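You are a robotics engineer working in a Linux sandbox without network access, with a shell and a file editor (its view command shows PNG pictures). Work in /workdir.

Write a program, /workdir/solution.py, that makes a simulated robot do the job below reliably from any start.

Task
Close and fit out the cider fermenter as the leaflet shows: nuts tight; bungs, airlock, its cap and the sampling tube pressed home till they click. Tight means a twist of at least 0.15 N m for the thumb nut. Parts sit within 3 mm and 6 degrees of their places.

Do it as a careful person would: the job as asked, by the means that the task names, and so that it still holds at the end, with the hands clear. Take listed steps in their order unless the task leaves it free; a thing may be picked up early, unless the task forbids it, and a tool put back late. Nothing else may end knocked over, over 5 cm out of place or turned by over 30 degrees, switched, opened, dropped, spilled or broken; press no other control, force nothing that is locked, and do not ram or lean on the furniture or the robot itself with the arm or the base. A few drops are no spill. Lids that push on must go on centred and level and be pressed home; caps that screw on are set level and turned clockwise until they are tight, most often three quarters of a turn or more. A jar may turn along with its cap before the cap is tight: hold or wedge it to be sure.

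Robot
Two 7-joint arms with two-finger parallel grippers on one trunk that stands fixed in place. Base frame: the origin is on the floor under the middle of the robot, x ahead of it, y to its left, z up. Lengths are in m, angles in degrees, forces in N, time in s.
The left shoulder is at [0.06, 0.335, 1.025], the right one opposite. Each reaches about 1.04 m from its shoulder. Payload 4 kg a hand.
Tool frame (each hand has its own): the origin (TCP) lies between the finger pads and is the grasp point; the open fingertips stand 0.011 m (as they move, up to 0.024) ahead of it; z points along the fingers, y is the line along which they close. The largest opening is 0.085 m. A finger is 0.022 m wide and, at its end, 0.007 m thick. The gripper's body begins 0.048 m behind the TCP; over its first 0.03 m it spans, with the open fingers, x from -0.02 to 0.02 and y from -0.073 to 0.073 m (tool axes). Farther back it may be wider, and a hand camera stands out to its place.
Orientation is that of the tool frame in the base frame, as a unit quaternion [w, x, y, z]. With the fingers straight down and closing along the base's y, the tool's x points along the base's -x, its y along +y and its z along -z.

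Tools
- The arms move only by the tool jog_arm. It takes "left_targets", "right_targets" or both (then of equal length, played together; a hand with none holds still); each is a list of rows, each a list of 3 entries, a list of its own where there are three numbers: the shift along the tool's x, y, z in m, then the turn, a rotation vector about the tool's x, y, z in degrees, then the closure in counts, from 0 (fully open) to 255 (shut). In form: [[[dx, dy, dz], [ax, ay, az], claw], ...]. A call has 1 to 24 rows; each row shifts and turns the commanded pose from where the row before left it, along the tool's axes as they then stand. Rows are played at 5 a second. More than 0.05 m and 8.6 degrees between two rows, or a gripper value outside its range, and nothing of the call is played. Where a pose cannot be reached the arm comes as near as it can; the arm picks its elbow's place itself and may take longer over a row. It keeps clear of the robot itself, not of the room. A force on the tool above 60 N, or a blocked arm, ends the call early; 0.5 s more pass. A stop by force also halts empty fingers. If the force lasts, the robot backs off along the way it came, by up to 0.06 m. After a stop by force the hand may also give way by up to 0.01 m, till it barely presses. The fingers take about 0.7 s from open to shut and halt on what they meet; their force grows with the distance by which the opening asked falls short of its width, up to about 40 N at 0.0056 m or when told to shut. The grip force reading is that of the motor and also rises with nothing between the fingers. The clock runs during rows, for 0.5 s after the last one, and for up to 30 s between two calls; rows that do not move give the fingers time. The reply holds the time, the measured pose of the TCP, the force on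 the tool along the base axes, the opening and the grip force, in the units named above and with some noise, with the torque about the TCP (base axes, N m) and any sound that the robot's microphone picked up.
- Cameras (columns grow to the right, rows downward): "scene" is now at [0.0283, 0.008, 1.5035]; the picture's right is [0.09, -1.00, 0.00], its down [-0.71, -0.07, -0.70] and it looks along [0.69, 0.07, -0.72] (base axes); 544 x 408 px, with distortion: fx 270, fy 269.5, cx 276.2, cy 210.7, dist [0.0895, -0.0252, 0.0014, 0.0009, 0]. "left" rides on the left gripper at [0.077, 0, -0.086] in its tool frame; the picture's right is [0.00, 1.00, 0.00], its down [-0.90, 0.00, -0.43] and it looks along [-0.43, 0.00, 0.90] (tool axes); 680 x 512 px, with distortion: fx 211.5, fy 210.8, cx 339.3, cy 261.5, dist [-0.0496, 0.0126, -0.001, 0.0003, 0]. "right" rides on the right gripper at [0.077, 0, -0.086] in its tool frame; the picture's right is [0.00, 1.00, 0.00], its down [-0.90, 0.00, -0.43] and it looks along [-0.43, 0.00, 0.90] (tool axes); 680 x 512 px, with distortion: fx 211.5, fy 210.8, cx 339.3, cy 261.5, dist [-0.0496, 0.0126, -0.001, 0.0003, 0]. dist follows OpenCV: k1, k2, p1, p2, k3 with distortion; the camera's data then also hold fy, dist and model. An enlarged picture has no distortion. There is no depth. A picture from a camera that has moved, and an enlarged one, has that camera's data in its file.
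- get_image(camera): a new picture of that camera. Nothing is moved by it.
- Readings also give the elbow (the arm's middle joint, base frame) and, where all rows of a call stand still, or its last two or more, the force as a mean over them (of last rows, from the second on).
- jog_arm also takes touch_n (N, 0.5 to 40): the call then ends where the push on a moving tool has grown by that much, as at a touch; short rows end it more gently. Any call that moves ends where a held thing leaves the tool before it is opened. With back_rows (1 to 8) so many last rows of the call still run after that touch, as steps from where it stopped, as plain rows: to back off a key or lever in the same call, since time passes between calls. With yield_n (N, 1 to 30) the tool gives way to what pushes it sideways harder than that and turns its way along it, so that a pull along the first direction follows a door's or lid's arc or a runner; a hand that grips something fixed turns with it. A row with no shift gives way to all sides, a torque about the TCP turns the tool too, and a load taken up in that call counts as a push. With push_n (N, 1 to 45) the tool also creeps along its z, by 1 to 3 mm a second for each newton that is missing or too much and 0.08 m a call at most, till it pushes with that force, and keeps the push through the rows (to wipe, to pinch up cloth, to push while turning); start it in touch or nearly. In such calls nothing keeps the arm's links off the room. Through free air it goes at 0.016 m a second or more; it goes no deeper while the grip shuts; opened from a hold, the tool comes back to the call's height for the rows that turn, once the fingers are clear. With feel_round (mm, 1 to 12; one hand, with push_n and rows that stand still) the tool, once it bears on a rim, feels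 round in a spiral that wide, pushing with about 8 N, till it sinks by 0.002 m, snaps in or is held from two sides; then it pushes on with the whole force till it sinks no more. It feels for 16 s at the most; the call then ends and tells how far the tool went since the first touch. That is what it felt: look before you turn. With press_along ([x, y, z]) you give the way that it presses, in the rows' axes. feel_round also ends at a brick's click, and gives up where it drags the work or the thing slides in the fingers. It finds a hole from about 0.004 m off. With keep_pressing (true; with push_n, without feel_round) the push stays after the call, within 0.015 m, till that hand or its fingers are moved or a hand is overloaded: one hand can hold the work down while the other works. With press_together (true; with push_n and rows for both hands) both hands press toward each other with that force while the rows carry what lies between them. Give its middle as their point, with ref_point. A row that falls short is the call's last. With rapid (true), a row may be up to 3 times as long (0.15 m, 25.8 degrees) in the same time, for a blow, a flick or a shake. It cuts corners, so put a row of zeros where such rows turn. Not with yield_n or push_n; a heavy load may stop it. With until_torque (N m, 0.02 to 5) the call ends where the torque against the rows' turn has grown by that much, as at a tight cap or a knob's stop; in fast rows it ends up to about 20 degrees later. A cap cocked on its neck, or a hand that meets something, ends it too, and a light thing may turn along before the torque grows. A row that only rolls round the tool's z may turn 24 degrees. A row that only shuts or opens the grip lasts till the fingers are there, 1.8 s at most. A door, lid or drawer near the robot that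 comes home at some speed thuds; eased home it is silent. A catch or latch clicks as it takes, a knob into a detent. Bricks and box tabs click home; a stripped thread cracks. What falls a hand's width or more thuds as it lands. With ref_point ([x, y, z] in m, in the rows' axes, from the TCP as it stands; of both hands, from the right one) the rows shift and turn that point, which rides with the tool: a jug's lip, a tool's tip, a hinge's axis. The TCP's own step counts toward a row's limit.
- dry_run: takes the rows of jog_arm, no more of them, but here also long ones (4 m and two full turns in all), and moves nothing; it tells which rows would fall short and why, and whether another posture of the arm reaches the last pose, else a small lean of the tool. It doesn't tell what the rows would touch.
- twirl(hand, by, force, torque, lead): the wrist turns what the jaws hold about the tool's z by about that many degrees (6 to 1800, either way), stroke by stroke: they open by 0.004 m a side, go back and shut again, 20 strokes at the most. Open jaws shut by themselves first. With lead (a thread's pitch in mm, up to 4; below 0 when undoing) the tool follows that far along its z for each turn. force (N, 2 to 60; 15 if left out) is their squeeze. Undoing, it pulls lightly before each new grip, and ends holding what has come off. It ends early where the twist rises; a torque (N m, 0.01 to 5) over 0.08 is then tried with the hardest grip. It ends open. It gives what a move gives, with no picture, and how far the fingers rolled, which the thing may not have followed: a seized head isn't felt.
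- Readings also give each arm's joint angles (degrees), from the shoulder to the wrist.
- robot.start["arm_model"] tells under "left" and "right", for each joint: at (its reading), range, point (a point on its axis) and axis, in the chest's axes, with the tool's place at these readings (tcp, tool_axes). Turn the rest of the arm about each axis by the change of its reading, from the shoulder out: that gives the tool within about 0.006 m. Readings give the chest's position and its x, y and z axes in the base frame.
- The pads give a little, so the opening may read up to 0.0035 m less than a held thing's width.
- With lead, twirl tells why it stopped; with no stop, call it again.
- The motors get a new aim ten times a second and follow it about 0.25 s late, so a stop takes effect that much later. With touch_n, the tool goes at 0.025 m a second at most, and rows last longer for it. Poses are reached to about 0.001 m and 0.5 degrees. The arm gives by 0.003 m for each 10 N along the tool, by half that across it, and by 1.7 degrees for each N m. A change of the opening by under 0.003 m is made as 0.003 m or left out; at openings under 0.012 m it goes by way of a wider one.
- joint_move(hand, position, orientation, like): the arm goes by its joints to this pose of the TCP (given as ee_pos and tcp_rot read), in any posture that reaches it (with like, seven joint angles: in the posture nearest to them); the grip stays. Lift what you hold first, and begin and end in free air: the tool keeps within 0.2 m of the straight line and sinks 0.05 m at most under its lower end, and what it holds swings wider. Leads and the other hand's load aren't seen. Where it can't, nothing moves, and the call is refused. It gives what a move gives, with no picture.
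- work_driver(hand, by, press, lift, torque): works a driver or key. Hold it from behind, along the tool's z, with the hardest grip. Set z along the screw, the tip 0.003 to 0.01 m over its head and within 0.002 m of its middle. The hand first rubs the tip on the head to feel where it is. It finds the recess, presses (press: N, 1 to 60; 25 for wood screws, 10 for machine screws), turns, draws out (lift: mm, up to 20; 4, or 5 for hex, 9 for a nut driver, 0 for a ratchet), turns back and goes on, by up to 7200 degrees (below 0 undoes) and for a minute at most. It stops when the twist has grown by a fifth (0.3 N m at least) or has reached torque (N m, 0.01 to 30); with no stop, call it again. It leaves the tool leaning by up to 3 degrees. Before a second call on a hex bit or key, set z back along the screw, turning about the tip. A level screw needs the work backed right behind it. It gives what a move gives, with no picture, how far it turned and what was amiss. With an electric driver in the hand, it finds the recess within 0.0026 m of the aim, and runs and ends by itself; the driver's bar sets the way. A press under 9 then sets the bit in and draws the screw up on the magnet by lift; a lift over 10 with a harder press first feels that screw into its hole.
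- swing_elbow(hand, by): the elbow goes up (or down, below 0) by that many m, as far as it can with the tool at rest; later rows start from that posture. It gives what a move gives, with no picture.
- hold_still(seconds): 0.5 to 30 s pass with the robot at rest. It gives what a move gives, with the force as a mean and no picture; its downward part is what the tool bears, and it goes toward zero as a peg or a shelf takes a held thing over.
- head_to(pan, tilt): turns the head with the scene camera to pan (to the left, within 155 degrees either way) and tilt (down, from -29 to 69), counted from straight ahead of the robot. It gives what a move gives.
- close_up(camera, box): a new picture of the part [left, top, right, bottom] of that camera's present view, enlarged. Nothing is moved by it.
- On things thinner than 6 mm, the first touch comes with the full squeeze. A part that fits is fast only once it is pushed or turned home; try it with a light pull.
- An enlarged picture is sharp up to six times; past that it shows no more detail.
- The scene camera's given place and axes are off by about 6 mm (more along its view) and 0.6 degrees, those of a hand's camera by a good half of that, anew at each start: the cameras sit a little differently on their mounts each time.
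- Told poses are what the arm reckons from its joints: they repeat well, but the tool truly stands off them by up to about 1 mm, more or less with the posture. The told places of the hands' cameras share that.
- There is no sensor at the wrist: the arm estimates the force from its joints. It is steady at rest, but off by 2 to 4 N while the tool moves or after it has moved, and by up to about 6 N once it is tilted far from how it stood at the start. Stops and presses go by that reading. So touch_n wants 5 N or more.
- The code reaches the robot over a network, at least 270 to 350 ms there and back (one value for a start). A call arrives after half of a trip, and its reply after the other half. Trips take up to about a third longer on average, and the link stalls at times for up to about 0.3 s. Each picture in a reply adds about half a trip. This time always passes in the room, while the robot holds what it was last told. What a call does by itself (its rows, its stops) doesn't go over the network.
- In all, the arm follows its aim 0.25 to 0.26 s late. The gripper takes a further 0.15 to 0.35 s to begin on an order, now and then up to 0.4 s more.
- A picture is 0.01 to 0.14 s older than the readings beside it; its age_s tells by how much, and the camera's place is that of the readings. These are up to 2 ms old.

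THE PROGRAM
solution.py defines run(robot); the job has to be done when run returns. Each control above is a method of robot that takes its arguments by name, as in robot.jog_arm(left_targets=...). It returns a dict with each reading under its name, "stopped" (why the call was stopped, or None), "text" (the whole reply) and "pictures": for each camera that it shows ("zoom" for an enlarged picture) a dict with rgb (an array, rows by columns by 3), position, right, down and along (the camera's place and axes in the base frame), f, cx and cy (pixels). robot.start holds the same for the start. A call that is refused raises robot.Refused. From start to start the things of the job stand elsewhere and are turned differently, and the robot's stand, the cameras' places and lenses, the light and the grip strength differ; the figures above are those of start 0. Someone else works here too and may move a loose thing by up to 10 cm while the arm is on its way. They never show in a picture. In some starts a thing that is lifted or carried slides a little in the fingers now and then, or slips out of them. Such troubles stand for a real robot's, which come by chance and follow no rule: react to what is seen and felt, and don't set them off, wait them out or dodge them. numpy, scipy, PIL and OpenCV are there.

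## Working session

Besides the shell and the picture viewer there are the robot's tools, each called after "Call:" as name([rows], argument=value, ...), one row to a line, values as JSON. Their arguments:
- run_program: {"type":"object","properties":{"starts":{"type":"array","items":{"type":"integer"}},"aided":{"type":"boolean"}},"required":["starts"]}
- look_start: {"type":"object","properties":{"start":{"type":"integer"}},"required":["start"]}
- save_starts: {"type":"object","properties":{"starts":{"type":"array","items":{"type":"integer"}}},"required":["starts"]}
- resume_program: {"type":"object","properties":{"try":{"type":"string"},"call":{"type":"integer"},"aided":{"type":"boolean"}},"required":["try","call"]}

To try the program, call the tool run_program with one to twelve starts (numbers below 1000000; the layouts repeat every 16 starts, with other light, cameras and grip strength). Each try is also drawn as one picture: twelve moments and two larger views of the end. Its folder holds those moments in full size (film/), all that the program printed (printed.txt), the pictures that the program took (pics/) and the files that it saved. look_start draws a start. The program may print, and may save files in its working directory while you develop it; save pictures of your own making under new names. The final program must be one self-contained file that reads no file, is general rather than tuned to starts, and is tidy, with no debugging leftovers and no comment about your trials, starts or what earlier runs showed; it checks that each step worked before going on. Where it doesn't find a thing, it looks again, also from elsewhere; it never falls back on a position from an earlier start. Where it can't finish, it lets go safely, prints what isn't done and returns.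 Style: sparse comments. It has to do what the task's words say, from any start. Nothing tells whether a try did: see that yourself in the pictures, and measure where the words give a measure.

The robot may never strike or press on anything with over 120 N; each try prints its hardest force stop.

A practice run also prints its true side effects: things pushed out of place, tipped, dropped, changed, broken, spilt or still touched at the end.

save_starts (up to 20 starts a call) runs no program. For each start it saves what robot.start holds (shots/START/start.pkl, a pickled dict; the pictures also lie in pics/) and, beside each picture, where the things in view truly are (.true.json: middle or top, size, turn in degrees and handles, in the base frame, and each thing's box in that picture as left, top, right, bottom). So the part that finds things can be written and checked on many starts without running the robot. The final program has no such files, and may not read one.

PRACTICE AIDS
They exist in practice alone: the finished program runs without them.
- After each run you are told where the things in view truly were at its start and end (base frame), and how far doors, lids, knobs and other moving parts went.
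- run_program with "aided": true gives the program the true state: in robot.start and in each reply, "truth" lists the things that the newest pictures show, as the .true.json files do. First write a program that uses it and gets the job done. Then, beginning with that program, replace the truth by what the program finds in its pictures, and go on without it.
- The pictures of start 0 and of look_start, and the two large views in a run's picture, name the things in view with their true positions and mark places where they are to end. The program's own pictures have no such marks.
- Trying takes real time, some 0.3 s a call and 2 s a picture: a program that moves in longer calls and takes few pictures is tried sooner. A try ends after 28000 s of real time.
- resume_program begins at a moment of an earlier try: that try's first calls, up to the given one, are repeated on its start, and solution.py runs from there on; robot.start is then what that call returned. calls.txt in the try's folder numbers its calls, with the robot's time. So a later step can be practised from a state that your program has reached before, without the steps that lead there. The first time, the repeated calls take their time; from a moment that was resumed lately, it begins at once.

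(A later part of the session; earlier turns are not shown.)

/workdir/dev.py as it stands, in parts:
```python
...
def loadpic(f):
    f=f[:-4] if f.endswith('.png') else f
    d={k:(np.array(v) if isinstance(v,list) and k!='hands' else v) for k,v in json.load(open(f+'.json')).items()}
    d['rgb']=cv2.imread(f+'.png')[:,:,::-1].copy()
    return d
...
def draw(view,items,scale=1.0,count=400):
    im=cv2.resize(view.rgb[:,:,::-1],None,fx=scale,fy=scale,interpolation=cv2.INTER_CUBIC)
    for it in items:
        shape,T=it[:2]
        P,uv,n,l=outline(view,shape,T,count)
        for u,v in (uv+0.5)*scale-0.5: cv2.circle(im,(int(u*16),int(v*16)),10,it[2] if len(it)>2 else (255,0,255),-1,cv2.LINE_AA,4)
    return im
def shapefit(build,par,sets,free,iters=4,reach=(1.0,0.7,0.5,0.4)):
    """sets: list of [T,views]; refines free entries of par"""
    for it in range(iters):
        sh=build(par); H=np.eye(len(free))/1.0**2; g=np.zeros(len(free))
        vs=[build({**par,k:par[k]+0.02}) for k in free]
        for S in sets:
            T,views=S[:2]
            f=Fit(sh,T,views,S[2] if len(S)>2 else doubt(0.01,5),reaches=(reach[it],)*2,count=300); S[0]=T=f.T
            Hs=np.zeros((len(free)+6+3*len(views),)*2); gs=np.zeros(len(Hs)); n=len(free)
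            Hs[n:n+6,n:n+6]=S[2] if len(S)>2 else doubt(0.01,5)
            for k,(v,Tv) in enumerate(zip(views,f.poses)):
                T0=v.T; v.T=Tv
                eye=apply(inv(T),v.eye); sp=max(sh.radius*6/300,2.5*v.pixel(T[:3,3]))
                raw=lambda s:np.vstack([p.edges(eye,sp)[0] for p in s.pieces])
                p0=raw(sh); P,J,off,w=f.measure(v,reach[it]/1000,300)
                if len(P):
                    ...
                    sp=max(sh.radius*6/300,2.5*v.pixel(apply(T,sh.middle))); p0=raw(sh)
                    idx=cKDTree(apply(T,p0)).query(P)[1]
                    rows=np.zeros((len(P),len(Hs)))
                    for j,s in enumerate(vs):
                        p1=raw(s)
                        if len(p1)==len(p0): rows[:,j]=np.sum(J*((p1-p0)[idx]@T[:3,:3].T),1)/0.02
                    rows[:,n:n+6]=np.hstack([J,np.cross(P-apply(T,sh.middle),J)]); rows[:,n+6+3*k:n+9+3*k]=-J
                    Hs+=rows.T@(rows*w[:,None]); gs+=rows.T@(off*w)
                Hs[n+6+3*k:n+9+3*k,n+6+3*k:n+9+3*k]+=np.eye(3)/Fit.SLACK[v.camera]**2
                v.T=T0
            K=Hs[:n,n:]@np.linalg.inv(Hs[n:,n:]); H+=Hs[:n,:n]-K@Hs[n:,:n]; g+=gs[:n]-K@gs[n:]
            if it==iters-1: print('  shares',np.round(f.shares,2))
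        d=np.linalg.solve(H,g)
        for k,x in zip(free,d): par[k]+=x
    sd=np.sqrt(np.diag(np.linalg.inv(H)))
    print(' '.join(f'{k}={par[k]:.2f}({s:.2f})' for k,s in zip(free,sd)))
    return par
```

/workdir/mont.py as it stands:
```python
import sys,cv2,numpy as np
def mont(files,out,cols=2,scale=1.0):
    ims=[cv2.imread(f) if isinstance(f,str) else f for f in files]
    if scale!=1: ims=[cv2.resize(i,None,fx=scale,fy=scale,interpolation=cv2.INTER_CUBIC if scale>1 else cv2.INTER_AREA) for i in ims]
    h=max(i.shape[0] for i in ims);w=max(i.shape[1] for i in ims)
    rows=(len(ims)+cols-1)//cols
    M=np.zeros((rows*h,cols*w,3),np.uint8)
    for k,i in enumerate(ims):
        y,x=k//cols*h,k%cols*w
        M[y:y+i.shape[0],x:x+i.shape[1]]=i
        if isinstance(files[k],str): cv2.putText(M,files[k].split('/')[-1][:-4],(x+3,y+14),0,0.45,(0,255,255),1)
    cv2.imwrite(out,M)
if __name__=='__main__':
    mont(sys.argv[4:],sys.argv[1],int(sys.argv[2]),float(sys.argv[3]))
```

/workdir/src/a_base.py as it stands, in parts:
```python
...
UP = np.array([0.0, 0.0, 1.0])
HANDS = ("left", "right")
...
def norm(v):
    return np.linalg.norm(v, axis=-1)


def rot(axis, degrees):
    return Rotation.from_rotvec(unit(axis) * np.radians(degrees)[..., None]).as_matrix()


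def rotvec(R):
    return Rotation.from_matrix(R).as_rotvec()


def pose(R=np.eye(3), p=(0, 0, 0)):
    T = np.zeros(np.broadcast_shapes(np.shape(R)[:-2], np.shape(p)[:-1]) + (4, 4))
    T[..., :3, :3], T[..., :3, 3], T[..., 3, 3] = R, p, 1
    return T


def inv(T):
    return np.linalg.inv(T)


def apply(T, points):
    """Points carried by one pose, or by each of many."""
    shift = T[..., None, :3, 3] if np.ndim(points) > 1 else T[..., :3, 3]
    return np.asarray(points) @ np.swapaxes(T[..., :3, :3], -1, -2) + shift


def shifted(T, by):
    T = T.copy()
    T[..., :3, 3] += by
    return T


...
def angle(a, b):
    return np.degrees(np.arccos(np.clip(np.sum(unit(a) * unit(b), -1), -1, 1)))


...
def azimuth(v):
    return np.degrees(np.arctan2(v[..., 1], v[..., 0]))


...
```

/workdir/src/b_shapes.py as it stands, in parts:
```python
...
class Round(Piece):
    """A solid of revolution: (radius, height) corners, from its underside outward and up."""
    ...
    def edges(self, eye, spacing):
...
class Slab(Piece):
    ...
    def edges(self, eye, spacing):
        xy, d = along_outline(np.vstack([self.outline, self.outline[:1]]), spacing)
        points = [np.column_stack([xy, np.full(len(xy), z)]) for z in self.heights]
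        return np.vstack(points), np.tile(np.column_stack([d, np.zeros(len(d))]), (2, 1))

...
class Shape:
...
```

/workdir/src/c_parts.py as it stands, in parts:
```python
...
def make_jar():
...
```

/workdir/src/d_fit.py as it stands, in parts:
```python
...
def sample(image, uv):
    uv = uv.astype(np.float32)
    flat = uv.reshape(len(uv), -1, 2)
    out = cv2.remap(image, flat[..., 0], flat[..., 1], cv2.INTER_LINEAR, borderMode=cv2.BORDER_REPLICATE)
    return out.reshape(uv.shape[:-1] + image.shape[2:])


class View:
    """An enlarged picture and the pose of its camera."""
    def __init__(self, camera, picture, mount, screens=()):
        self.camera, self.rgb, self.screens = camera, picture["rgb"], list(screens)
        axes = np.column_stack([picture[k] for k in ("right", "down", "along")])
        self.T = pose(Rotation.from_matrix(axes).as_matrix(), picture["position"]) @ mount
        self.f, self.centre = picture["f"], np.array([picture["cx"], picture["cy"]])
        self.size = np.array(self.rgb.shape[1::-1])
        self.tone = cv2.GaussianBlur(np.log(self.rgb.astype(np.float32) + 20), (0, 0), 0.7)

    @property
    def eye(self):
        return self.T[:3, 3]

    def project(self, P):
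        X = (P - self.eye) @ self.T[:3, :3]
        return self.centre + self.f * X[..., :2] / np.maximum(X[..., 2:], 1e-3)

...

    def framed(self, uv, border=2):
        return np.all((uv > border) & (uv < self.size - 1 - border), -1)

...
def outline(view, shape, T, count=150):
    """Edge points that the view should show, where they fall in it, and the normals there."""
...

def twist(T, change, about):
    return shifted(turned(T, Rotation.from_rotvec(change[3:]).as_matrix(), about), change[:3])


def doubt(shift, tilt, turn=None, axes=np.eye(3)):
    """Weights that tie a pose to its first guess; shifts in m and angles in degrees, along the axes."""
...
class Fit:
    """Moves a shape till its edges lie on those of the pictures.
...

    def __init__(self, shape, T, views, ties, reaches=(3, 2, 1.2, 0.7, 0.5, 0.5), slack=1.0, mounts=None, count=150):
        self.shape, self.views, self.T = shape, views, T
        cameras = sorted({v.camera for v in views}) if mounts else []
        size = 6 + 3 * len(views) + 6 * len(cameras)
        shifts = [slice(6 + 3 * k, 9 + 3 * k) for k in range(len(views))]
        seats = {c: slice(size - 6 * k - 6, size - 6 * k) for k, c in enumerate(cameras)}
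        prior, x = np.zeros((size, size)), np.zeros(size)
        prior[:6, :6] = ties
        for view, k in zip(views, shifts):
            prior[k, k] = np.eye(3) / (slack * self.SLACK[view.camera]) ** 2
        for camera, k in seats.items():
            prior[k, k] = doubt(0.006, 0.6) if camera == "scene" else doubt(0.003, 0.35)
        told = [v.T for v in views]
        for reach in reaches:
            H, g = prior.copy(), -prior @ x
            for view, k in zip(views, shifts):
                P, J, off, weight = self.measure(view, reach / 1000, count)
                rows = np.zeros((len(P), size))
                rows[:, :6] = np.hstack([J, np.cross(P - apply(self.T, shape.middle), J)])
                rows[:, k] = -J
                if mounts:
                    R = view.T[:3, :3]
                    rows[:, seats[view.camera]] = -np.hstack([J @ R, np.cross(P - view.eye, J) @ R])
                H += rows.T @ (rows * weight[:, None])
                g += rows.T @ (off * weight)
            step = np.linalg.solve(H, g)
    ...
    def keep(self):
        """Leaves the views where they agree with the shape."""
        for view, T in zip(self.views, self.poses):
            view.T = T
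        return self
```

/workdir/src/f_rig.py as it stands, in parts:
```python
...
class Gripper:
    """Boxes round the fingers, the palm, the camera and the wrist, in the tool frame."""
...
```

View /tmp/a.png

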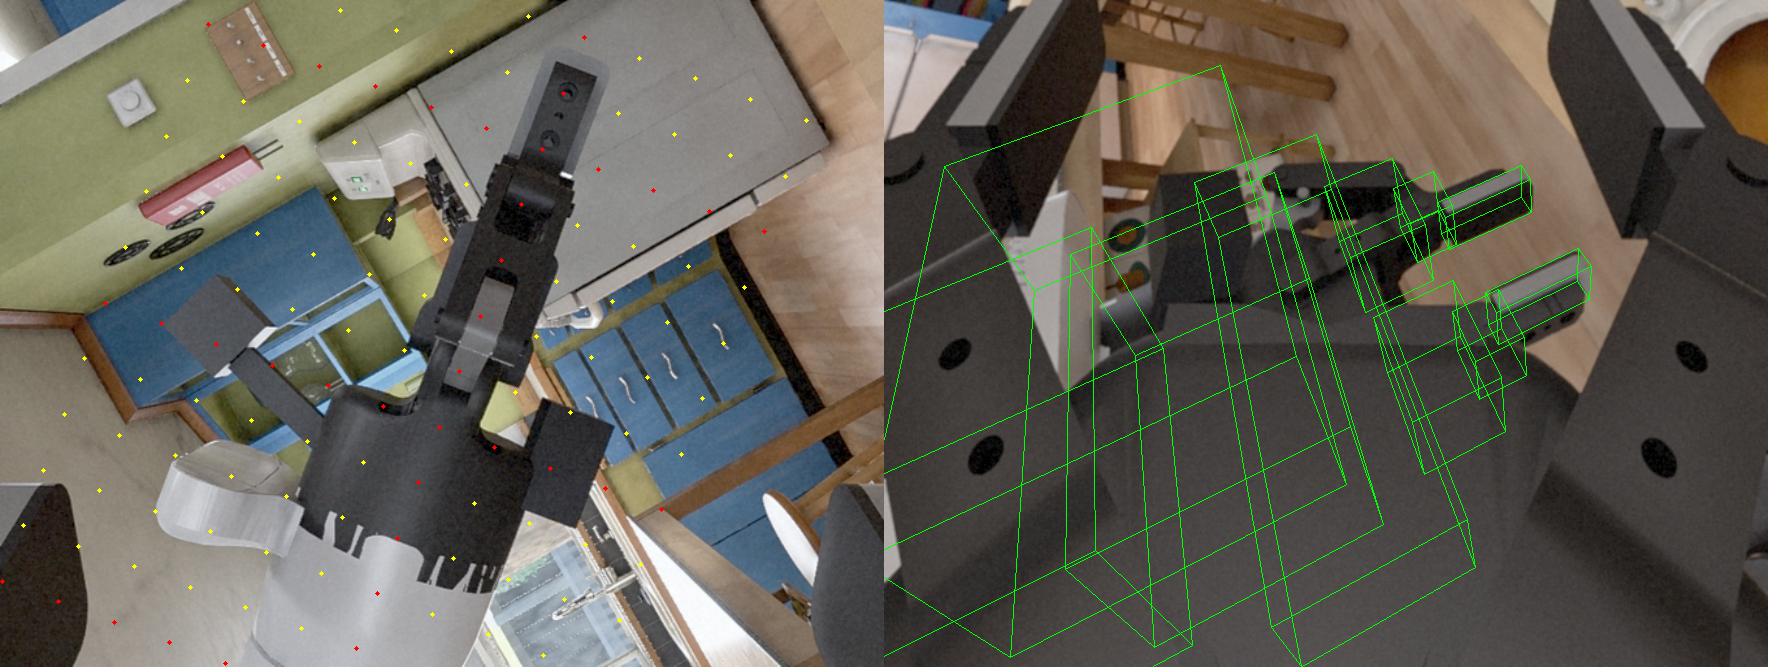

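```bash
cd /workdir
cat > t_geo3.py <<'E'
for f in ('src/a_base.py','src/b_shapes.py','src/c_parts.py','src/d_fit.py','src/f_rig.py','dev.py'): exec(open(f).read())
np.set_printoptions(precision=4,suppress=True)
def mk(d,n,mounts):
    p=loadpic(d+n); c=p['camera']
    return View(c,p,mounts[c],[(Gripper(g,h!=c),np.array(T)) for h,(g,T) in zip(HANDS,p['hands'])])
JAR=make_jar(); M={}; TR={}
for s in (10,14):
    d=f'runs/006_start{s}/'; tr=json.load(open(d+'truth.json')); TR[s]=tr
    t=[t for t in tr if t['name']=='cider fermenter'][0]; R=rot(UP,t['yaw']); T=pose(R,np.array(t['centre'])-R[:,1]*0.012); T[2,3]=0.74
    mounts={h:np.eye(4) for h in HANDS}
    names=[f'jar{h}{k}' for h in HANDS for k in range(3)]
    f=Fit(JAR,T,[mk(d,n,mounts) for n in names],doubt(0.01,0.05,3),reaches=(6,5,4,3,2,1.5,1,0.7,0.5,0.5),mounts=mounts)
    M[s]=mounts
    if __name__=='__main__':
        print(s,f.T[:3,3]-T[:3,3],azimuth(f.T[:3,0])-t['yaw'],np.round(f.shares,2),np.sqrt(np.diag(f.spread)))
        for h in HANDS: print(h,mounts[h][:3,3],np.degrees(rotvec(mounts[h][:3,:3])))
        V=[mk(d,n,mounts) for n in names]; f=Fit(JAR,f.T,V,doubt(0.01,0.05,3)); print((np.array([p[:3,3]-v.eye for p,v in zip(f.poses,V)])*1000).round(2))
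        for t in tr: print(t['name'],t['centre'],t['size'],t['yaw'],t['tilt'])
E
OMP_NUM_THREADS=1 python3 t_geo3.py
```

```text
10 [ 0.0002 -0.0007 -0.0014] -0.27398815224469786 [0.8  0.72 0.69 0.25 0.31 0.7 ] [0.0005 0.0004 0.0005 0.0008 0.0007 0.0017]
left [ 0.0003 -0.0002 -0.0055] [-0.1557  0.0232  0.1226]
right [-0.0016 -0.0003  0.0008] [-0.6931  0.367   0.1288]
[[ 0.59  0.76 -0.71]
 [ 1.09  1.22 -0.44]
 [-0.11  0.16 -0.15]
 [-0.29 -0.98  0.17]
 [-0.46 -0.33  0.33]
 [-0.82 -0.84  0.79]]
cider fermenter [0.66, 0.02, 0.828] [0.194, 0.164, 0.175] -90.0 0
seal ring [0.824, -0.283, 0.754] [0.12, 0.12, 0.009] -100.0 0
fermenter lid [0.776, 0.343, 0.771] [0.194, 0.159, 0.019] -89.0 0
airlock bell [0.554, -0.326, 0.749] [0.019, 0.019, 0.034] 107.0 89
thermometer [0.516, -0.065, 0.798] [0.038, 0.038, 0.116] -57.0 180
thumb nut [0.63, 0.163, 0.749] [0.027, 0.027, 0.018] -15.0 180
thumb nut [0.743, 0.161, 0.749] [0.027, 0.027, 0.018] 143.0 0
red bung [0.634, 0.444, 0.764] [0.03, 0.03, 0.027] -89.0 0
blue bung [0.636, 0.392, 0.764] [0.026, 0.026, 0.027] -89.0 0
yellow bung [0.534, 0.296, 0.753] [0.023, 0.023, 0.027] -137.0 0
airlock body [0.541, 0.031, 0.756] [0.032, 0.032, 0.074] -72.0 90
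airlock cap [0.727, -0.438, 0.758] [0.039, 0.039, 0.024] 97.0 20
sampling tube [0.68, -0.196, 0.81] [0.016, 0.016, 0.12] -71.0 0
14 [ 0.0001 -0.0002 -0.0002] -0.06993078291289123 [0.78 0.73 0.69 0.75 0.62 0.7 ] [0.0005 0.0004 0.0006 0.0008 0.0007 0.0017]
left [-0.001  -0.0012 -0.0001] [-0.1895 -0.1004 -0.0784]
right [-0.0009  0.0016 -0.0022] [ 0.2712  0.0057 -0.1528]
[[ 0.15 -0.06 -0.25]
 [-0.08  0.11 -0.09]
 [-0.2   0.01  0.17]
 [ 0.22  0.   -0.19]
 [-0.15  0.08  0.29]
 [ 0.06 -0.14  0.06]]
cider fermenter [0.69, 0.145, 0.828] [0.194, 0.164, 0.175] -91.0 0
seal ring [0.83, -0.278, 0.754] [0.12, 0.12, 0.009] 120.0 0
fermenter lid [0.751, 0.426, 0.771] [0.194, 0.159, 0.019] -94.0 0
airlock bell [0.511, -0.228, 0.757] [0.019, 0.019, 0.034] -25.0 0
thermometer [0.925, -0.136, 0.751] [0.038, 0.038, 0.116] 1.0 81
thumb nut [0.659, 0.302, 0.759] [0.027, 0.027, 0.018] 102.0 0
thumb nut [0.575, 0.288, 0.752] [0.027, 0.027, 0.018] 37.0 90
red bung [0.619, 0.541, 0.764] [0.03, 0.03, 0.027] -94.0 0
blue bung [0.615, 0.489, 0.764] [0.026, 0.026, 0.027] -94.0 0
yellow bung [0.518, 0.55, 0.753] [0.023, 0.023, 0.027] 100.0 0
airlock body [0.675, -0.03, 0.756] [0.032, 0.032, 0.074] 37.0 90
airlock cap [0.595, -0.268, 0.762] [0.039, 0.039, 0.024] -118.0 0
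sampling tube [0.72, -0.12, 0.81] [0.016, 0.016, 0.12] -99.0 0
lid board [0.707, 0.429, 0.752] [0.27, 0.28, 0.025] -94.0 0
```

```bash
cd /workdir && python3 - <<'E'
s=open('src/d_fit.py').read()
s=s.replace('''    def framed(self, uv, border=2):''','''    def grain(self, blur):
        """How strongly edges run which way, as two pictures of the doubled angle."""
        blur = round(max(blur, 1.0) * 2) / 2
        if blur not in self.grains:
            tone = cv2.GaussianBlur(self.tone, (0, 0), min(blur / 2, 1.5))
            gx, gy = (cv2.Sobel(tone, cv2.CV_32F, *d, scale=1 / 8) for d in ((1, 0), (0, 1)))
            xx, xy, yy = ((a * b).sum(-1) for a, b in ((gx, gx), (gx, gy), (gy, gy)))
            field = np.dstack([xx - yy, 2 * xy]) / (xx + yy + 0.02 ** 2)[..., None]
            self.grains[blur] = cv2.GaussianBlur(field, (0, 0), blur) * max(blur / 2, 1.0)
        return self.grains[blur]

    def framed(self, uv, border=2):''')
s=s.replace('''(0, 0), 0.7)

    @property''','''(0, 0), 0.7)
        self.grains = {}

    @property''')
s=s.replace('''def twist(T, change, about):''','''def doubled(normals):
    return np.stack([normals[..., 0] ** 2 - normals[..., 1] ** 2, 2 * normals[..., 0] * normals[..., 1]], -1)


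def best_shift(view, shape, T, reach):
    """The shift across the view, up to the reach, that lays the shape's edges best on the picture's."""
    _, uv, normals, length = outline(view, shape, T)
    if len(uv) < 5:
        return np.zeros(3)
    pixel = view.pixel(apply(T, shape.middle))
    steps = np.linspace(-1, 1, 25) * reach / pixel
    grid = np.stack(np.meshgrid(steps, steps), -1).reshape(-1, 2)
    match = np.sum(sample(view.grain(0.7 * (steps[1] - steps[0])), uv + grid[:, None]) * doubled(normals), -1) @ length
    return view.T[:3, :2] @ grid[np.argmax(match * (1 - 0.1 * (norm(grid) / steps[-1]) ** 2))] * pixel


def twist(T, change, about):''')
s=s.replace('''slack=1.0, mounts=None, count=150):''','''slack=1.0, mounts=None,
                 search=0.0, count=150):''')
s=s.replace('''        told = [v.T for v in views]
''','''        told = [v.T for v in views]
        if search:
            for view, k in zip(views, shifts):
                x[k] = -best_shift(view, shape, T, search)
                view.T = shifted(view.T, x[k])
''')
open('src/d_fit.py','w').write(s)
s=open('t_geo3.py').read()
s=s.replace("reaches=(6,5,4,3,2,1.5,1,0.7,0.5,0.5),mounts=mounts","reaches=(4,3,2,1.5,1,0.7,0.5,0.5),mounts=mounts,search=0.012").replace("        for t in tr: print","        for t in []: print")
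open('t_geo3.py','w').write(s)
E
OMP_NUM_THREADS=1 python3 t_geo3.py
```

```text
10 [-0.0006 -0.0005 -0.0006] 0.10790171097177392 [0.32 0.32 0.32 0.79 0.66 0.72] [0.0005 0.0004 0.0005 0.0008 0.0007 0.0016]
left [-0.002  -0.0017  0.0003] [-0.4265  0.1357 -0.2831]
right [-0.0024  0.0038 -0.0022] [-0.0976  0.3223 -0.2166]
[[-0.18 -0.29  0.04]
 [ 0.47  0.16  0.15]
 [ 0.06  0.21 -0.36]
 [-0.25 -0.02 -0.07]
 [-0.03 -0.1   0.08]
 [-0.06  0.05  0.17]]
14 [ 0.0001 -0.0002 -0.0002] -0.06998462470284039 [0.78 0.73 0.69 0.75 0.62 0.7 ] [0.0005 0.0004 0.0006 0.0008 0.0007 0.0017]
left [-0.001  -0.0012 -0.0001] [-0.1894 -0.1003 -0.0784]
right [-0.0009  0.0016 -0.0022] [ 0.2708  0.0056 -0.1527]
[[ 0.15 -0.06 -0.25]
 [-0.08  0.11 -0.09]
 [-0.2   0.01  0.17]
 [ 0.22  0.   -0.19]
 [-0.15  0.08  0.29]
 [ 0.06 -0.14  0.06]]
```

```bash
cd /workdir && cat > t_dbg.py <<'E'
exec(open('t_geo3.py').read().split('JAR=')[0])
JAR=make_jar(); s=10
d=f'runs/006_start{s}/'; tr=json.load(open(d+'truth.json'))
t=[t for t in tr if t['name']=='cider fermenter'][0]; R=rot(UP,t['yaw']); T=pose(R,np.array(t['centre'])-R[:,1]*0.012); T[2,3]=0.74
mounts={h:np.eye(4) for h in HANDS}
ims=[]
for n in [f'jar{h}{k}' for h in HANDS for k in range(3)]:
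    v=mk(d,n,mounts); sh=best_shift(v,JAR,T,0.012)
    f=Fit(JAR,shifted(T,sh),[v],doubt(0.01,1),reaches=(4,3,2,1.5,1,0.7,0.5,0.5))
    D=inv(v.T)@f.T@inv(T)@v.T
    print(n,sh*1000@v.T[:3,:3],round(f.share,2),(f.T[:3,3]-T[:3,3])*1000@v.T[:3,:3],np.degrees(rotvec(D[:3,:3])))
    ims.append(draw(v,[(JAR,shifted(T,sh))]))
mont(ims,'/tmp/a.png',3,0.7)
E
OMP_NUM_THREADS=1 python3 t_dbg.py
```

```text
jarleft0 [ 2. -1.  0.] 0.33 [-0.9558  5.8588  0.8415] [-3.0531 -1.0723 -0.4571]
jarleft1 [ 4. -0. -0.] 0.34 [ 0.4598 -0.8555  1.688 ] [ 0.4577 -0.8806  0.5238]
jarleft2 [ 1. -1. -0.] 0.4 [ 2.4086 -5.599  -1.4376] [2.3456 0.7369 0.3545]
jarright0 [-0. -4. -0.] 0.79 [-0.4299 -3.8285  2.7328] [ 0.1084 -0.3277  0.0955]
jarright1 [ 1. -5. -0.] 0.66 [ 0.3147 -3.1135  2.3554] [-0.0494 -0.2656  0.1928]
jarright2 [ 0. -5. -0.] 0.72 [-0.6985 -4.5157  1.6561] [ 0.156  -0.424   0.1004]
```

View /tmp/a.png

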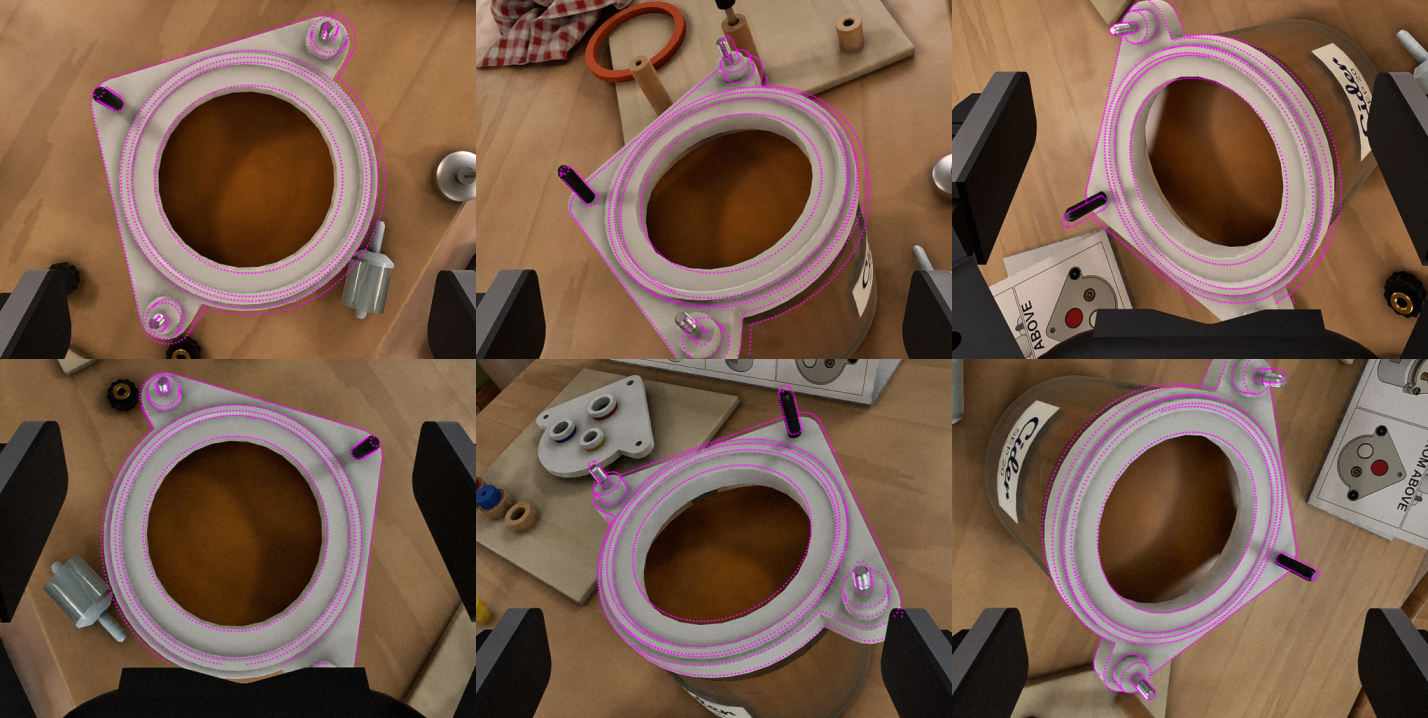

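```bash
cd /workdir && python3 - <<'E'
s=open('src/d_fit.py').read()
a=s.index('def best_shift'); b=s.index('def twist')
s=s[:a]+'''def best_shift(view, shape, T, reach, depth=0.0):
    """The shift, up to the reach across the view and the depth along it, that lays the shape best on the edges."""
    _, uv, normals, length = outline(view, shape, T)
    if len(uv) < 5:
        return np.zeros(3)
    middle = apply(T, shape.middle)
    pixel, centre, away = view.pixel(middle), view.project(middle), middle - view.eye
    steps = np.linspace(-1, 1, 25) * reach / pixel
    grid = np.stack(np.meshgrid(steps, steps), -1).reshape(-1, 2)
    grain, found = view.grain(0.7 * (steps[1] - steps[0])), []
    for farther in np.linspace(-1, 1, 7) * depth / norm(away) if depth else [0.0]:
        match = np.sum(sample(grain, centre + (uv - centre) / (1 + farther) + grid[:, None]) * doubled(normals), -1) @ length
        match *= 1 - 0.1 * (norm(grid) / steps[-1]) ** 2
        found.append((match.max(), farther * away + view.T[:3, :2] @ grid[match.argmax()] * pixel))
    return max(found, key=lambda f: f[0])[1]


'''+s[b:]
s=s.replace("x[k] = -best_shift(view, shape, T, search)","x[k] = -best_shift(view, shape, T, search, search)")
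open('src/d_fit.py','w').write(s)
E
OMP_NUM_THREADS=1 python3 t_geo3.py
```

```text
10 [ 0.0005 -0.0002 -0.0011] 0.01792848562745064 [0.8  0.72 0.69 0.79 0.66 0.72] [0.0005 0.0004 0.0005 0.0008 0.0007 0.0015]
left [-0.0003 -0.0001 -0.0057] [-0.2171 -0.0066 -0.1612]
right [-0.0017  0.0034 -0.0013] [-0.0811  0.3324 -0.1362]
[[-0.03 -0.1  -0.28]
 [ 0.26  0.55  0.07]
 [-0.41 -0.23 -0.02]
 [-0.02 -0.06  0.  ]
 [ 0.11  0.08  0.19]
 [ 0.1  -0.24  0.03]]
14 [ 0.0001 -0.0002 -0.0002] -0.07002974831179642 [0.78 0.73 0.69 0.75 0.62 0.7 ] [0.0005 0.0004 0.0006 0.0008 0.0007 0.0017]
left [-0.001  -0.0012 -0.0001] [-0.1894 -0.1004 -0.0783]
right [-0.0009  0.0016 -0.0022] [ 0.2711  0.0055 -0.1526]
[[ 0.15 -0.06 -0.25]
 [-0.08  0.11 -0.09]
 [-0.2   0.01  0.17]
 [ 0.22  0.   -0.19]
 [-0.15  0.08  0.29]
 [ 0.06 -0.14  0.06]]
```

```bash
cd /workdir && cat > t_geo4.py <<'E'
__name__='x'
exec(open('t_geo3.py').read())
def bung(p):
    return Shape(Round([(p['b'],0),(p['t'],0),(p['p'],p['z1']),(p['p'],p['z2']),(p['R'],p['z2']),(p['R'],p['h']-p['c']),(p['R']-p['c'],p['h']),(p['bc'],p['h']),(p['b'],p['h']-p['bd'])]))
def nut(p):
    return Shape(Round([(p['b'],0),(p['p'],0),(p['p'],p['z']),(p['R'],p['z']),(p['R'],p['h']),(p['b'],p['h'])]))
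def bell(p):
    return Shape(Round([(p['i'],0),(p['R'],0),(p['R'],p['h']-p['c']),(p['R']-p['c'],p['h']),(0,p['h']),(0,p['h']-3),(p['i'],p['h']-3)]))
def body(p):
    return Shape(Round([(0,0),(p['t'],0),(p['s'],p['z0']),(p['s'],p['z1']),(p['c'],p['z1']),(p['R'],p['z2']),(p['R'],p['z3']),(p['R'],p['z4']),(p['i'],p['z4']),(p['i'],p['z3']),(p['r'],p['z3']),(p['r'],p['z5']),(p['r2'],p['h']),(0,p['h'])],lines=[(p['R'],p['z3'])]))
def thermo(p):
    return Shape(Round([(0,0),(p['s'],0),(p['s'],p['z1']),(p['n'],p['z1']),(p['n'],p['z2']),(p['R'],p['z2']),(p['R'],p['h']),(0,p['h'])]))
def tube(p):
    return Shape(Round([(0,75),(p['s'],75),(p['s'],p['z1']),(p['R'],p['z1']),(p['R'],p['z2']),(p['c'],p['z3']),(p['n'],p['z3']),(p['n'],p['z4']),(p['n2'],p['h']),(0,p['h'])],quiet=(1,)))
def ring(p):
    return Shape(Round([(p['i'],0),(p['R'],0),(p['R'],p['h']),(p['i'],p['h'])]))
P={'yellow bung':(bung,dict(b=3.5,t=5.5,p=7.3,z1=8,z2=15,R=11.5,h=27,c=1,bc=5.5,bd=2)),
'red bung':(bung,dict(b=4.3,t=8.5,p=10.6,z1=8,z2=15,R=15,h=27,c=1,bc=6.3,bd=2)),
'blue bung':(bung,dict(b=2.5,t=7,p=9,z1=8,z2=15,R=13,h=27,c=1,bc=4.5,bd=2)),
'thumb nut':(nut,dict(b=3.3,p=6.5,z=6,R=13,h=18)),
'airlock bell':(bell,dict(i=8,R=9.5,h=34,c=1)),
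'airlock cap':(bell,dict(i=16.5,R=19.5,h=24,c=1.5)),
'airlock body':(body,dict(t=2.5,s=4,z0=3,z1=24,c=6,R=16,z2=30,z3=33,z4=68,i=15,r=3.7,z5=71,r2=2.5,h=74)),
'thermometer':(thermo,dict(s=1.8,z1=96,n=5,z2=104,R=19,h=116)),
'sampling tube':(tube,dict(s=3.3,z1=88,R=8,z2=106,c=5,z3=109,n=3.6,z4=115,n2=2.6,h=120)),
'seal ring':(ring,dict(i=50,R=60,h=9))}
def sets_for(name):
    build,par=P[name]; sh=build(par); out=[]
    for s in (10,14):
        d=f'runs/006_start{s}/'
        for i,t in enumerate(TR[s]):
            if t['name']!=name: continue
            n=name.replace(' ','_')+(str(i) if name!='red bung' else '')
            if name=='sampling tube': n='tubetop'
            V=[mk(d,f'{n}_{k}',M[s]) for k in (0,1) if glob.glob(f'{d}{n}_{k}.png')]
            if not V or (s==10 and name=='airlock cap'): continue
            best=None
            for az in range(0,360,10) if t['tilt'] not in (0,180) else [0]:
                R=rot(UP,az)@rot([0,1,0],t['tilt']); T=pose(R,np.array(t['centre'])-R[:,2]*par['h']/2000)
                f=Fit(sh,T,V,doubt(0.002,6),reaches=(2,1.2,0.7))
                if best is None or f.score>best.score: best=f
            print(name,s,t['centre'],t['tilt'],apply(best.T,[0,0,par['h']/2000]),np.round(best.shares,2))
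            out.append([best.T,V,doubt(0.002,3,0.1,best.T[:3,:3])])
    return out
ims=[]
for name in sys.argv[2:]:
    build,par=P[name]; S=sets_for(name)
    for k in range(2): par=shapefit(build,par,S,[k for k in par if k!='h' or name=='seal ring'],reach=(2,1.4,0.7,0.5))
    for T,V,W in S:
        f=Fit(build(par),T,V,W).keep(); print(apply(f.T,[0,0,par['h']/2000]),np.round(f.shares,2))
        for v in V:
            im=draw(v,[(build(par),f.T)],1.0,150); c=v.project(apply(f.T,build(par).middle)); r=int(min(build(par).radius/v.pixel(f.T[:3,3])*1.15,250))
            ims.append(cv2.resize(cv2.getRectSubPix(im,(2*r,2*r),tuple(c)),(330,330),interpolation=cv2.INTER_CUBIC))
mont(ims,'/tmp/a.png',int(sys.argv[1]),1)
E
OMP_NUM_THREADS=1 python3 t_geo4.py 5 'yellow bung' 'thumb nut' 'airlock body'
```

```text
yellow bung 10 [0.534, 0.296, 0.753] 0 [0.534  0.2956 0.7534] [0.71 0.72]
yellow bung 14 [0.518, 0.55, 0.753] 0 [0.5177 0.5507 0.754 ] [0.76 0.7 ]
  shares [0.51 0.23]
  shares [0.74 0.69]
b=3.91(0.04) t=6.14(0.09) p=7.67(0.15) z1=4.14(0.42) z2=13.78(0.09) R=11.31(1.00) c=0.67(0.03) bc=5.50(0.03) bd=1.87(0.09)
  shares [0.48 0.32]
  shares [0.58 0.71]
b=4.12(0.06) t=6.26(0.14) p=8.13(0.10) z1=5.35(0.47) z2=13.69(0.09) R=11.29(0.03) c=0.15(0.03) bc=5.59(0.04) bd=1.94(0.08)
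[0.5339 0.294  0.7574] [0.72 0.33]
[0.5176 0.5496 0.7525] [0.67 0.78]
thumb nut 10 [0.63, 0.163, 0.749] 180 [0.6307 0.1618 0.7469] [0.58 0.53]
thumb nut 10 [0.743, 0.161, 0.749] 0 [0.7438 0.1598 0.7467] [0.54 0.57]
thumb nut 14 [0.659, 0.302, 0.759] 0 [0.6589 0.3016 0.757 ] [0.57 0.65]
thumb nut 14 [0.575, 0.288, 0.752] 90 [0.5749 0.2869 0.7513] [0.72 0.47]
  shares [0.43 0.27]
  shares [0.5  0.25]
  shares [0.47 0.31]
  shares [0.09 0.31]
b=3.26(0.04) p=6.90(0.07) z=5.89(0.06) R=12.98(0.04)
  shares [0.61 0.24]
  shares [0.26 0.34]
  shares [0.18 0.41]
  shares [0.1 0.3]
b=3.28(0.04) p=7.00(0.04) z=5.90(0.07) R=12.83(0.03)
[0.6311 0.1624 0.7478] [0.67 0.55]
[0.7442 0.16   0.7473] [0.54 0.55]
[0.6587 0.3018 0.7581] [0.58 0.58]
[0.5747 0.2866 0.7508] [0.77 0.52]
airlock body 10 [0.541, 0.031, 0.756] 90 [0.5411 0.0306 0.7566] [0.44]
airlock body 14 [0.675, -0.03, 0.756] 90 [ 0.6746 -0.0287  0.7532] [0.36 0.26]
  shares [0.77]
  shares [0.21 0.29]
t=1.99(1.00) s=4.00(1.00) z0=2.63(0.21) z1=24.38(1.00) c=6.38(0.61) R=15.85(0.05) z2=29.03(0.20) z3=32.05(0.10) z4=66.68(0.12) i=15.80(0.07) r=3.82(0.06) z5=71.49(0.29) r2=2.55(0.09)
  shares [0.77]
  shares [0.22 0.47]
t=1.99(1.00) s=4.00(1.00) z0=2.73(0.22) z1=24.82(0.22) c=4.60(0.60) R=15.85(0.04) z2=29.15(0.16) z3=31.88(0.14) z4=66.32(0.11) i=15.80(1.00) r=3.88(1.00) z5=72.32(0.16) r2=2.48(0.08)
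[0.5407 0.0322 0.756 ] [0.77]
[ 0.6732 -0.0292  0.7554] [0.44 0.62]
```

View /tmp/a.png

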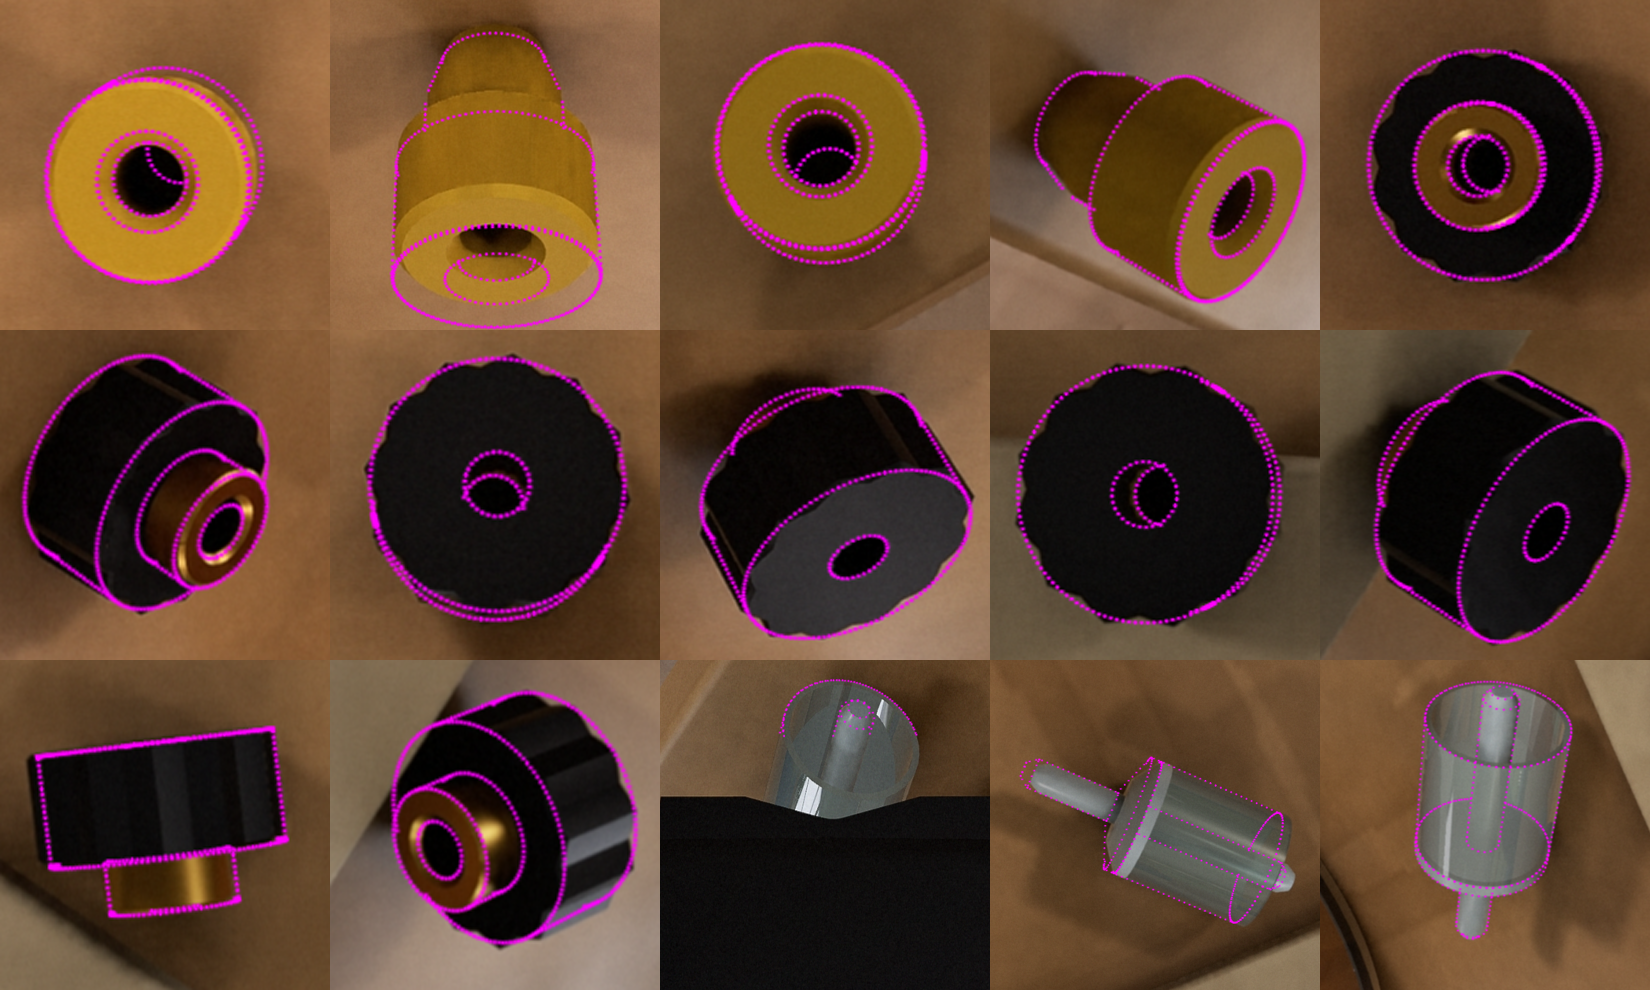

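```bash
cd /workdir && python3 - <<'E'
s=open('dev.py').read()
s=s.replace("reaches=(reach[it],)*2,count=300); S[0]=T=f.T","reaches=(reach[it],)*2,count=300,slack=2).keep(); S[0]=T=f.T")
s=s.replace("            if it==iters-1: print('  shares',np.round(f.shares,2))\n","")
s=s.replace("np.eye(3)/Fit.SLACK[v.camera]**2","np.eye(3)/(2*Fit.SLACK[v.camera])**2")
open('dev.py','w').write(s)
s=open('t_geo4.py').read()
s=s.replace("f=Fit(sh,T,V,doubt(0.002,6),reaches=(2,1.2,0.7))","f=Fit(sh,T,V,doubt(0.0005,3 if t['tilt']%180 else 0.3),reaches=(1.5,1.2,0.7),slack=3,search=0.003)")
s=s.replace("out.append([best.T,V,doubt(0.002,3,0.1,best.T[:3,:3])])","best.keep(); out.append([best.T,V,doubt(0.0001,1 if t['tilt']%180 else 0.2,0.1,best.T[:3,:3])])")
s=s.replace("if not V or (s==10 and name=='airlock cap')","if not V or (s==10 and name in('airlock cap','airlock body'))")
s=s.replace("reach=(2,1.4,0.7,0.5))","reach=(1.5,1,0.6,0.4) if k==0 else (0.5,0.4,0.3,0.3))").replace("if k!='h' or name=='seal ring'","if k!='h' or name in('seal ring',)")
s=s.replace("(330,330)","(300,300)")
s=s.replace("'airlock body':(body,dict(t=2.5,s=4,z0=3,z1=24,c=6,R=16,z2=30,z3=33,z4=68,i=15,r=3.7,z5=71,r2=2.5,h=74))","'airlock body':(body,dict(t=2.5,s=4,z0=3,z1=23,c=6,R=16,z2=29,z3=32,z4=68,i=15,r=3.8,z5=71,r2=2.5,h=74))")
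s=s.replace("dict(b=3.5,t=5.5,p=7.3,z1=8,z2=15,R=11.5,h=27,c=1,bc=5.5,bd=2)","dict(b=3.9,t=6,p=7.6,z1=5,z2=14,R=11.3,h=27,c=1,bc=5.5,bd=2)")
open('t_geo4.py','w').write(s)
E
OMP_NUM_THREADS=1 python3 t_geo4.py 6 'yellow bung' 'airlock body' 'red bung' 'blue bung' 'airlock bell'
```

```text
yellow bung 10 [0.534, 0.296, 0.753] 0 [0.534  0.2959 0.7534] [0.78 0.86]
yellow bung 14 [0.518, 0.55, 0.753] 0 [0.5179 0.5501 0.7534] [0.82 0.88]
b=3.87(0.04) t=5.89(0.08) p=8.02(0.08) z1=6.21(0.34) z2=14.16(0.05) R=11.29(0.04) c=0.98(0.02) bc=5.39(0.06) bd=1.91(0.06)
b=3.88(0.03) t=6.02(0.11) p=8.05(0.08) z1=6.17(0.34) z2=14.11(0.05) R=11.34(0.05) c=0.99(0.02) bc=5.44(0.03) bd=1.92(0.06)
[0.534  0.2959 0.7533] [0.79 0.88]
[0.5179 0.5501 0.7534] [0.83 0.89]
airlock body 14 [0.675, -0.03, 0.756] 90 [ 0.6748 -0.0297  0.7552] [0.36 0.43]
t=2.36(1.00) s=4.00(1.00) z0=2.51(0.24) z1=22.97(0.16) c=6.72(1.00) R=16.08(0.04) z2=29.11(0.11) z3=32.26(0.12) z4=66.42(0.17) i=14.73(0.09) r=4.03(0.04) z5=70.75(0.76) r2=2.79(0.25)
t=2.36(1.00) s=4.00(1.00) z0=2.62(0.24) z1=22.88(0.14) c=6.72(1.00) R=15.95(0.03) z2=28.96(0.08) z3=32.08(0.08) z4=65.95(0.08) i=14.45(0.06) r=4.00(1.00) z5=71.17(0.23) r2=2.60(1.00)
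[ 0.6748 -0.0298  0.7553] [0.74 0.79]
red bung 10 [0.634, 0.444, 0.764] 0 [0.6344 0.4441 0.764 ] [0.71 0.76]
red bung 14 [0.619, 0.541, 0.764] 0 [0.619  0.5409 0.7641] [0.77 0.72]
b=4.45(0.03) t=8.25(1.00) p=10.99(0.39) z1=7.49(0.94) z2=14.12(0.06) R=15.06(0.04) c=0.12(0.02) bc=6.06(0.05) bd=1.44(0.06)
b=4.45(0.03) t=8.22(1.00) p=11.00(1.00) z1=7.58(0.48) z2=14.62(0.07) R=15.08(0.06) c=0.02(0.02) bc=6.09(0.04) bd=1.07(0.06)
[0.6344 0.4441 0.764 ] [0.89 0.78]
[0.619  0.5409 0.7641] [0.9  0.65]
blue bung 10 [0.636, 0.392, 0.764] 0 [0.6362 0.3924 0.7645] [0.68 0.68]
blue bung 14 [0.615, 0.489, 0.764] 0 [0.615  0.4892 0.7645] [0.73 0.68]
b=2.41(0.04) t=6.86(0.15) p=8.87(0.48) z1=7.11(0.96) z2=14.35(0.05) R=12.90(0.06) c=0.96(0.02) bc=3.93(0.03) bd=1.90(0.08)
b=2.40(0.04) t=6.85(0.15) p=8.98(0.58) z1=7.01(0.83) z2=14.40(0.05) R=12.83(0.04) c=0.96(0.02) bc=3.91(0.03) bd=1.89(0.09)
[0.6362 0.3925 0.7645] [0.77 0.84]
[0.615  0.4892 0.7645] [0.82 0.83]
airlock bell 10 [0.554, -0.326, 0.749] 89 [ 0.5539 -0.326   0.7488] [0.82 0.8 ]
airlock bell 14 [0.511, -0.228, 0.757] 0 [ 0.5109 -0.228   0.757 ] [0.61 0.96]
i=9.34(0.05) R=9.58(1.00) c=0.05(0.05)
i=9.49(0.05) R=9.60(0.04) c=-0.01(0.03)
[ 0.5539 -0.326   0.7487] [0.52 0.77]
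[ 0.5109 -0.2281  0.757 ] [0.84 0.95]
```

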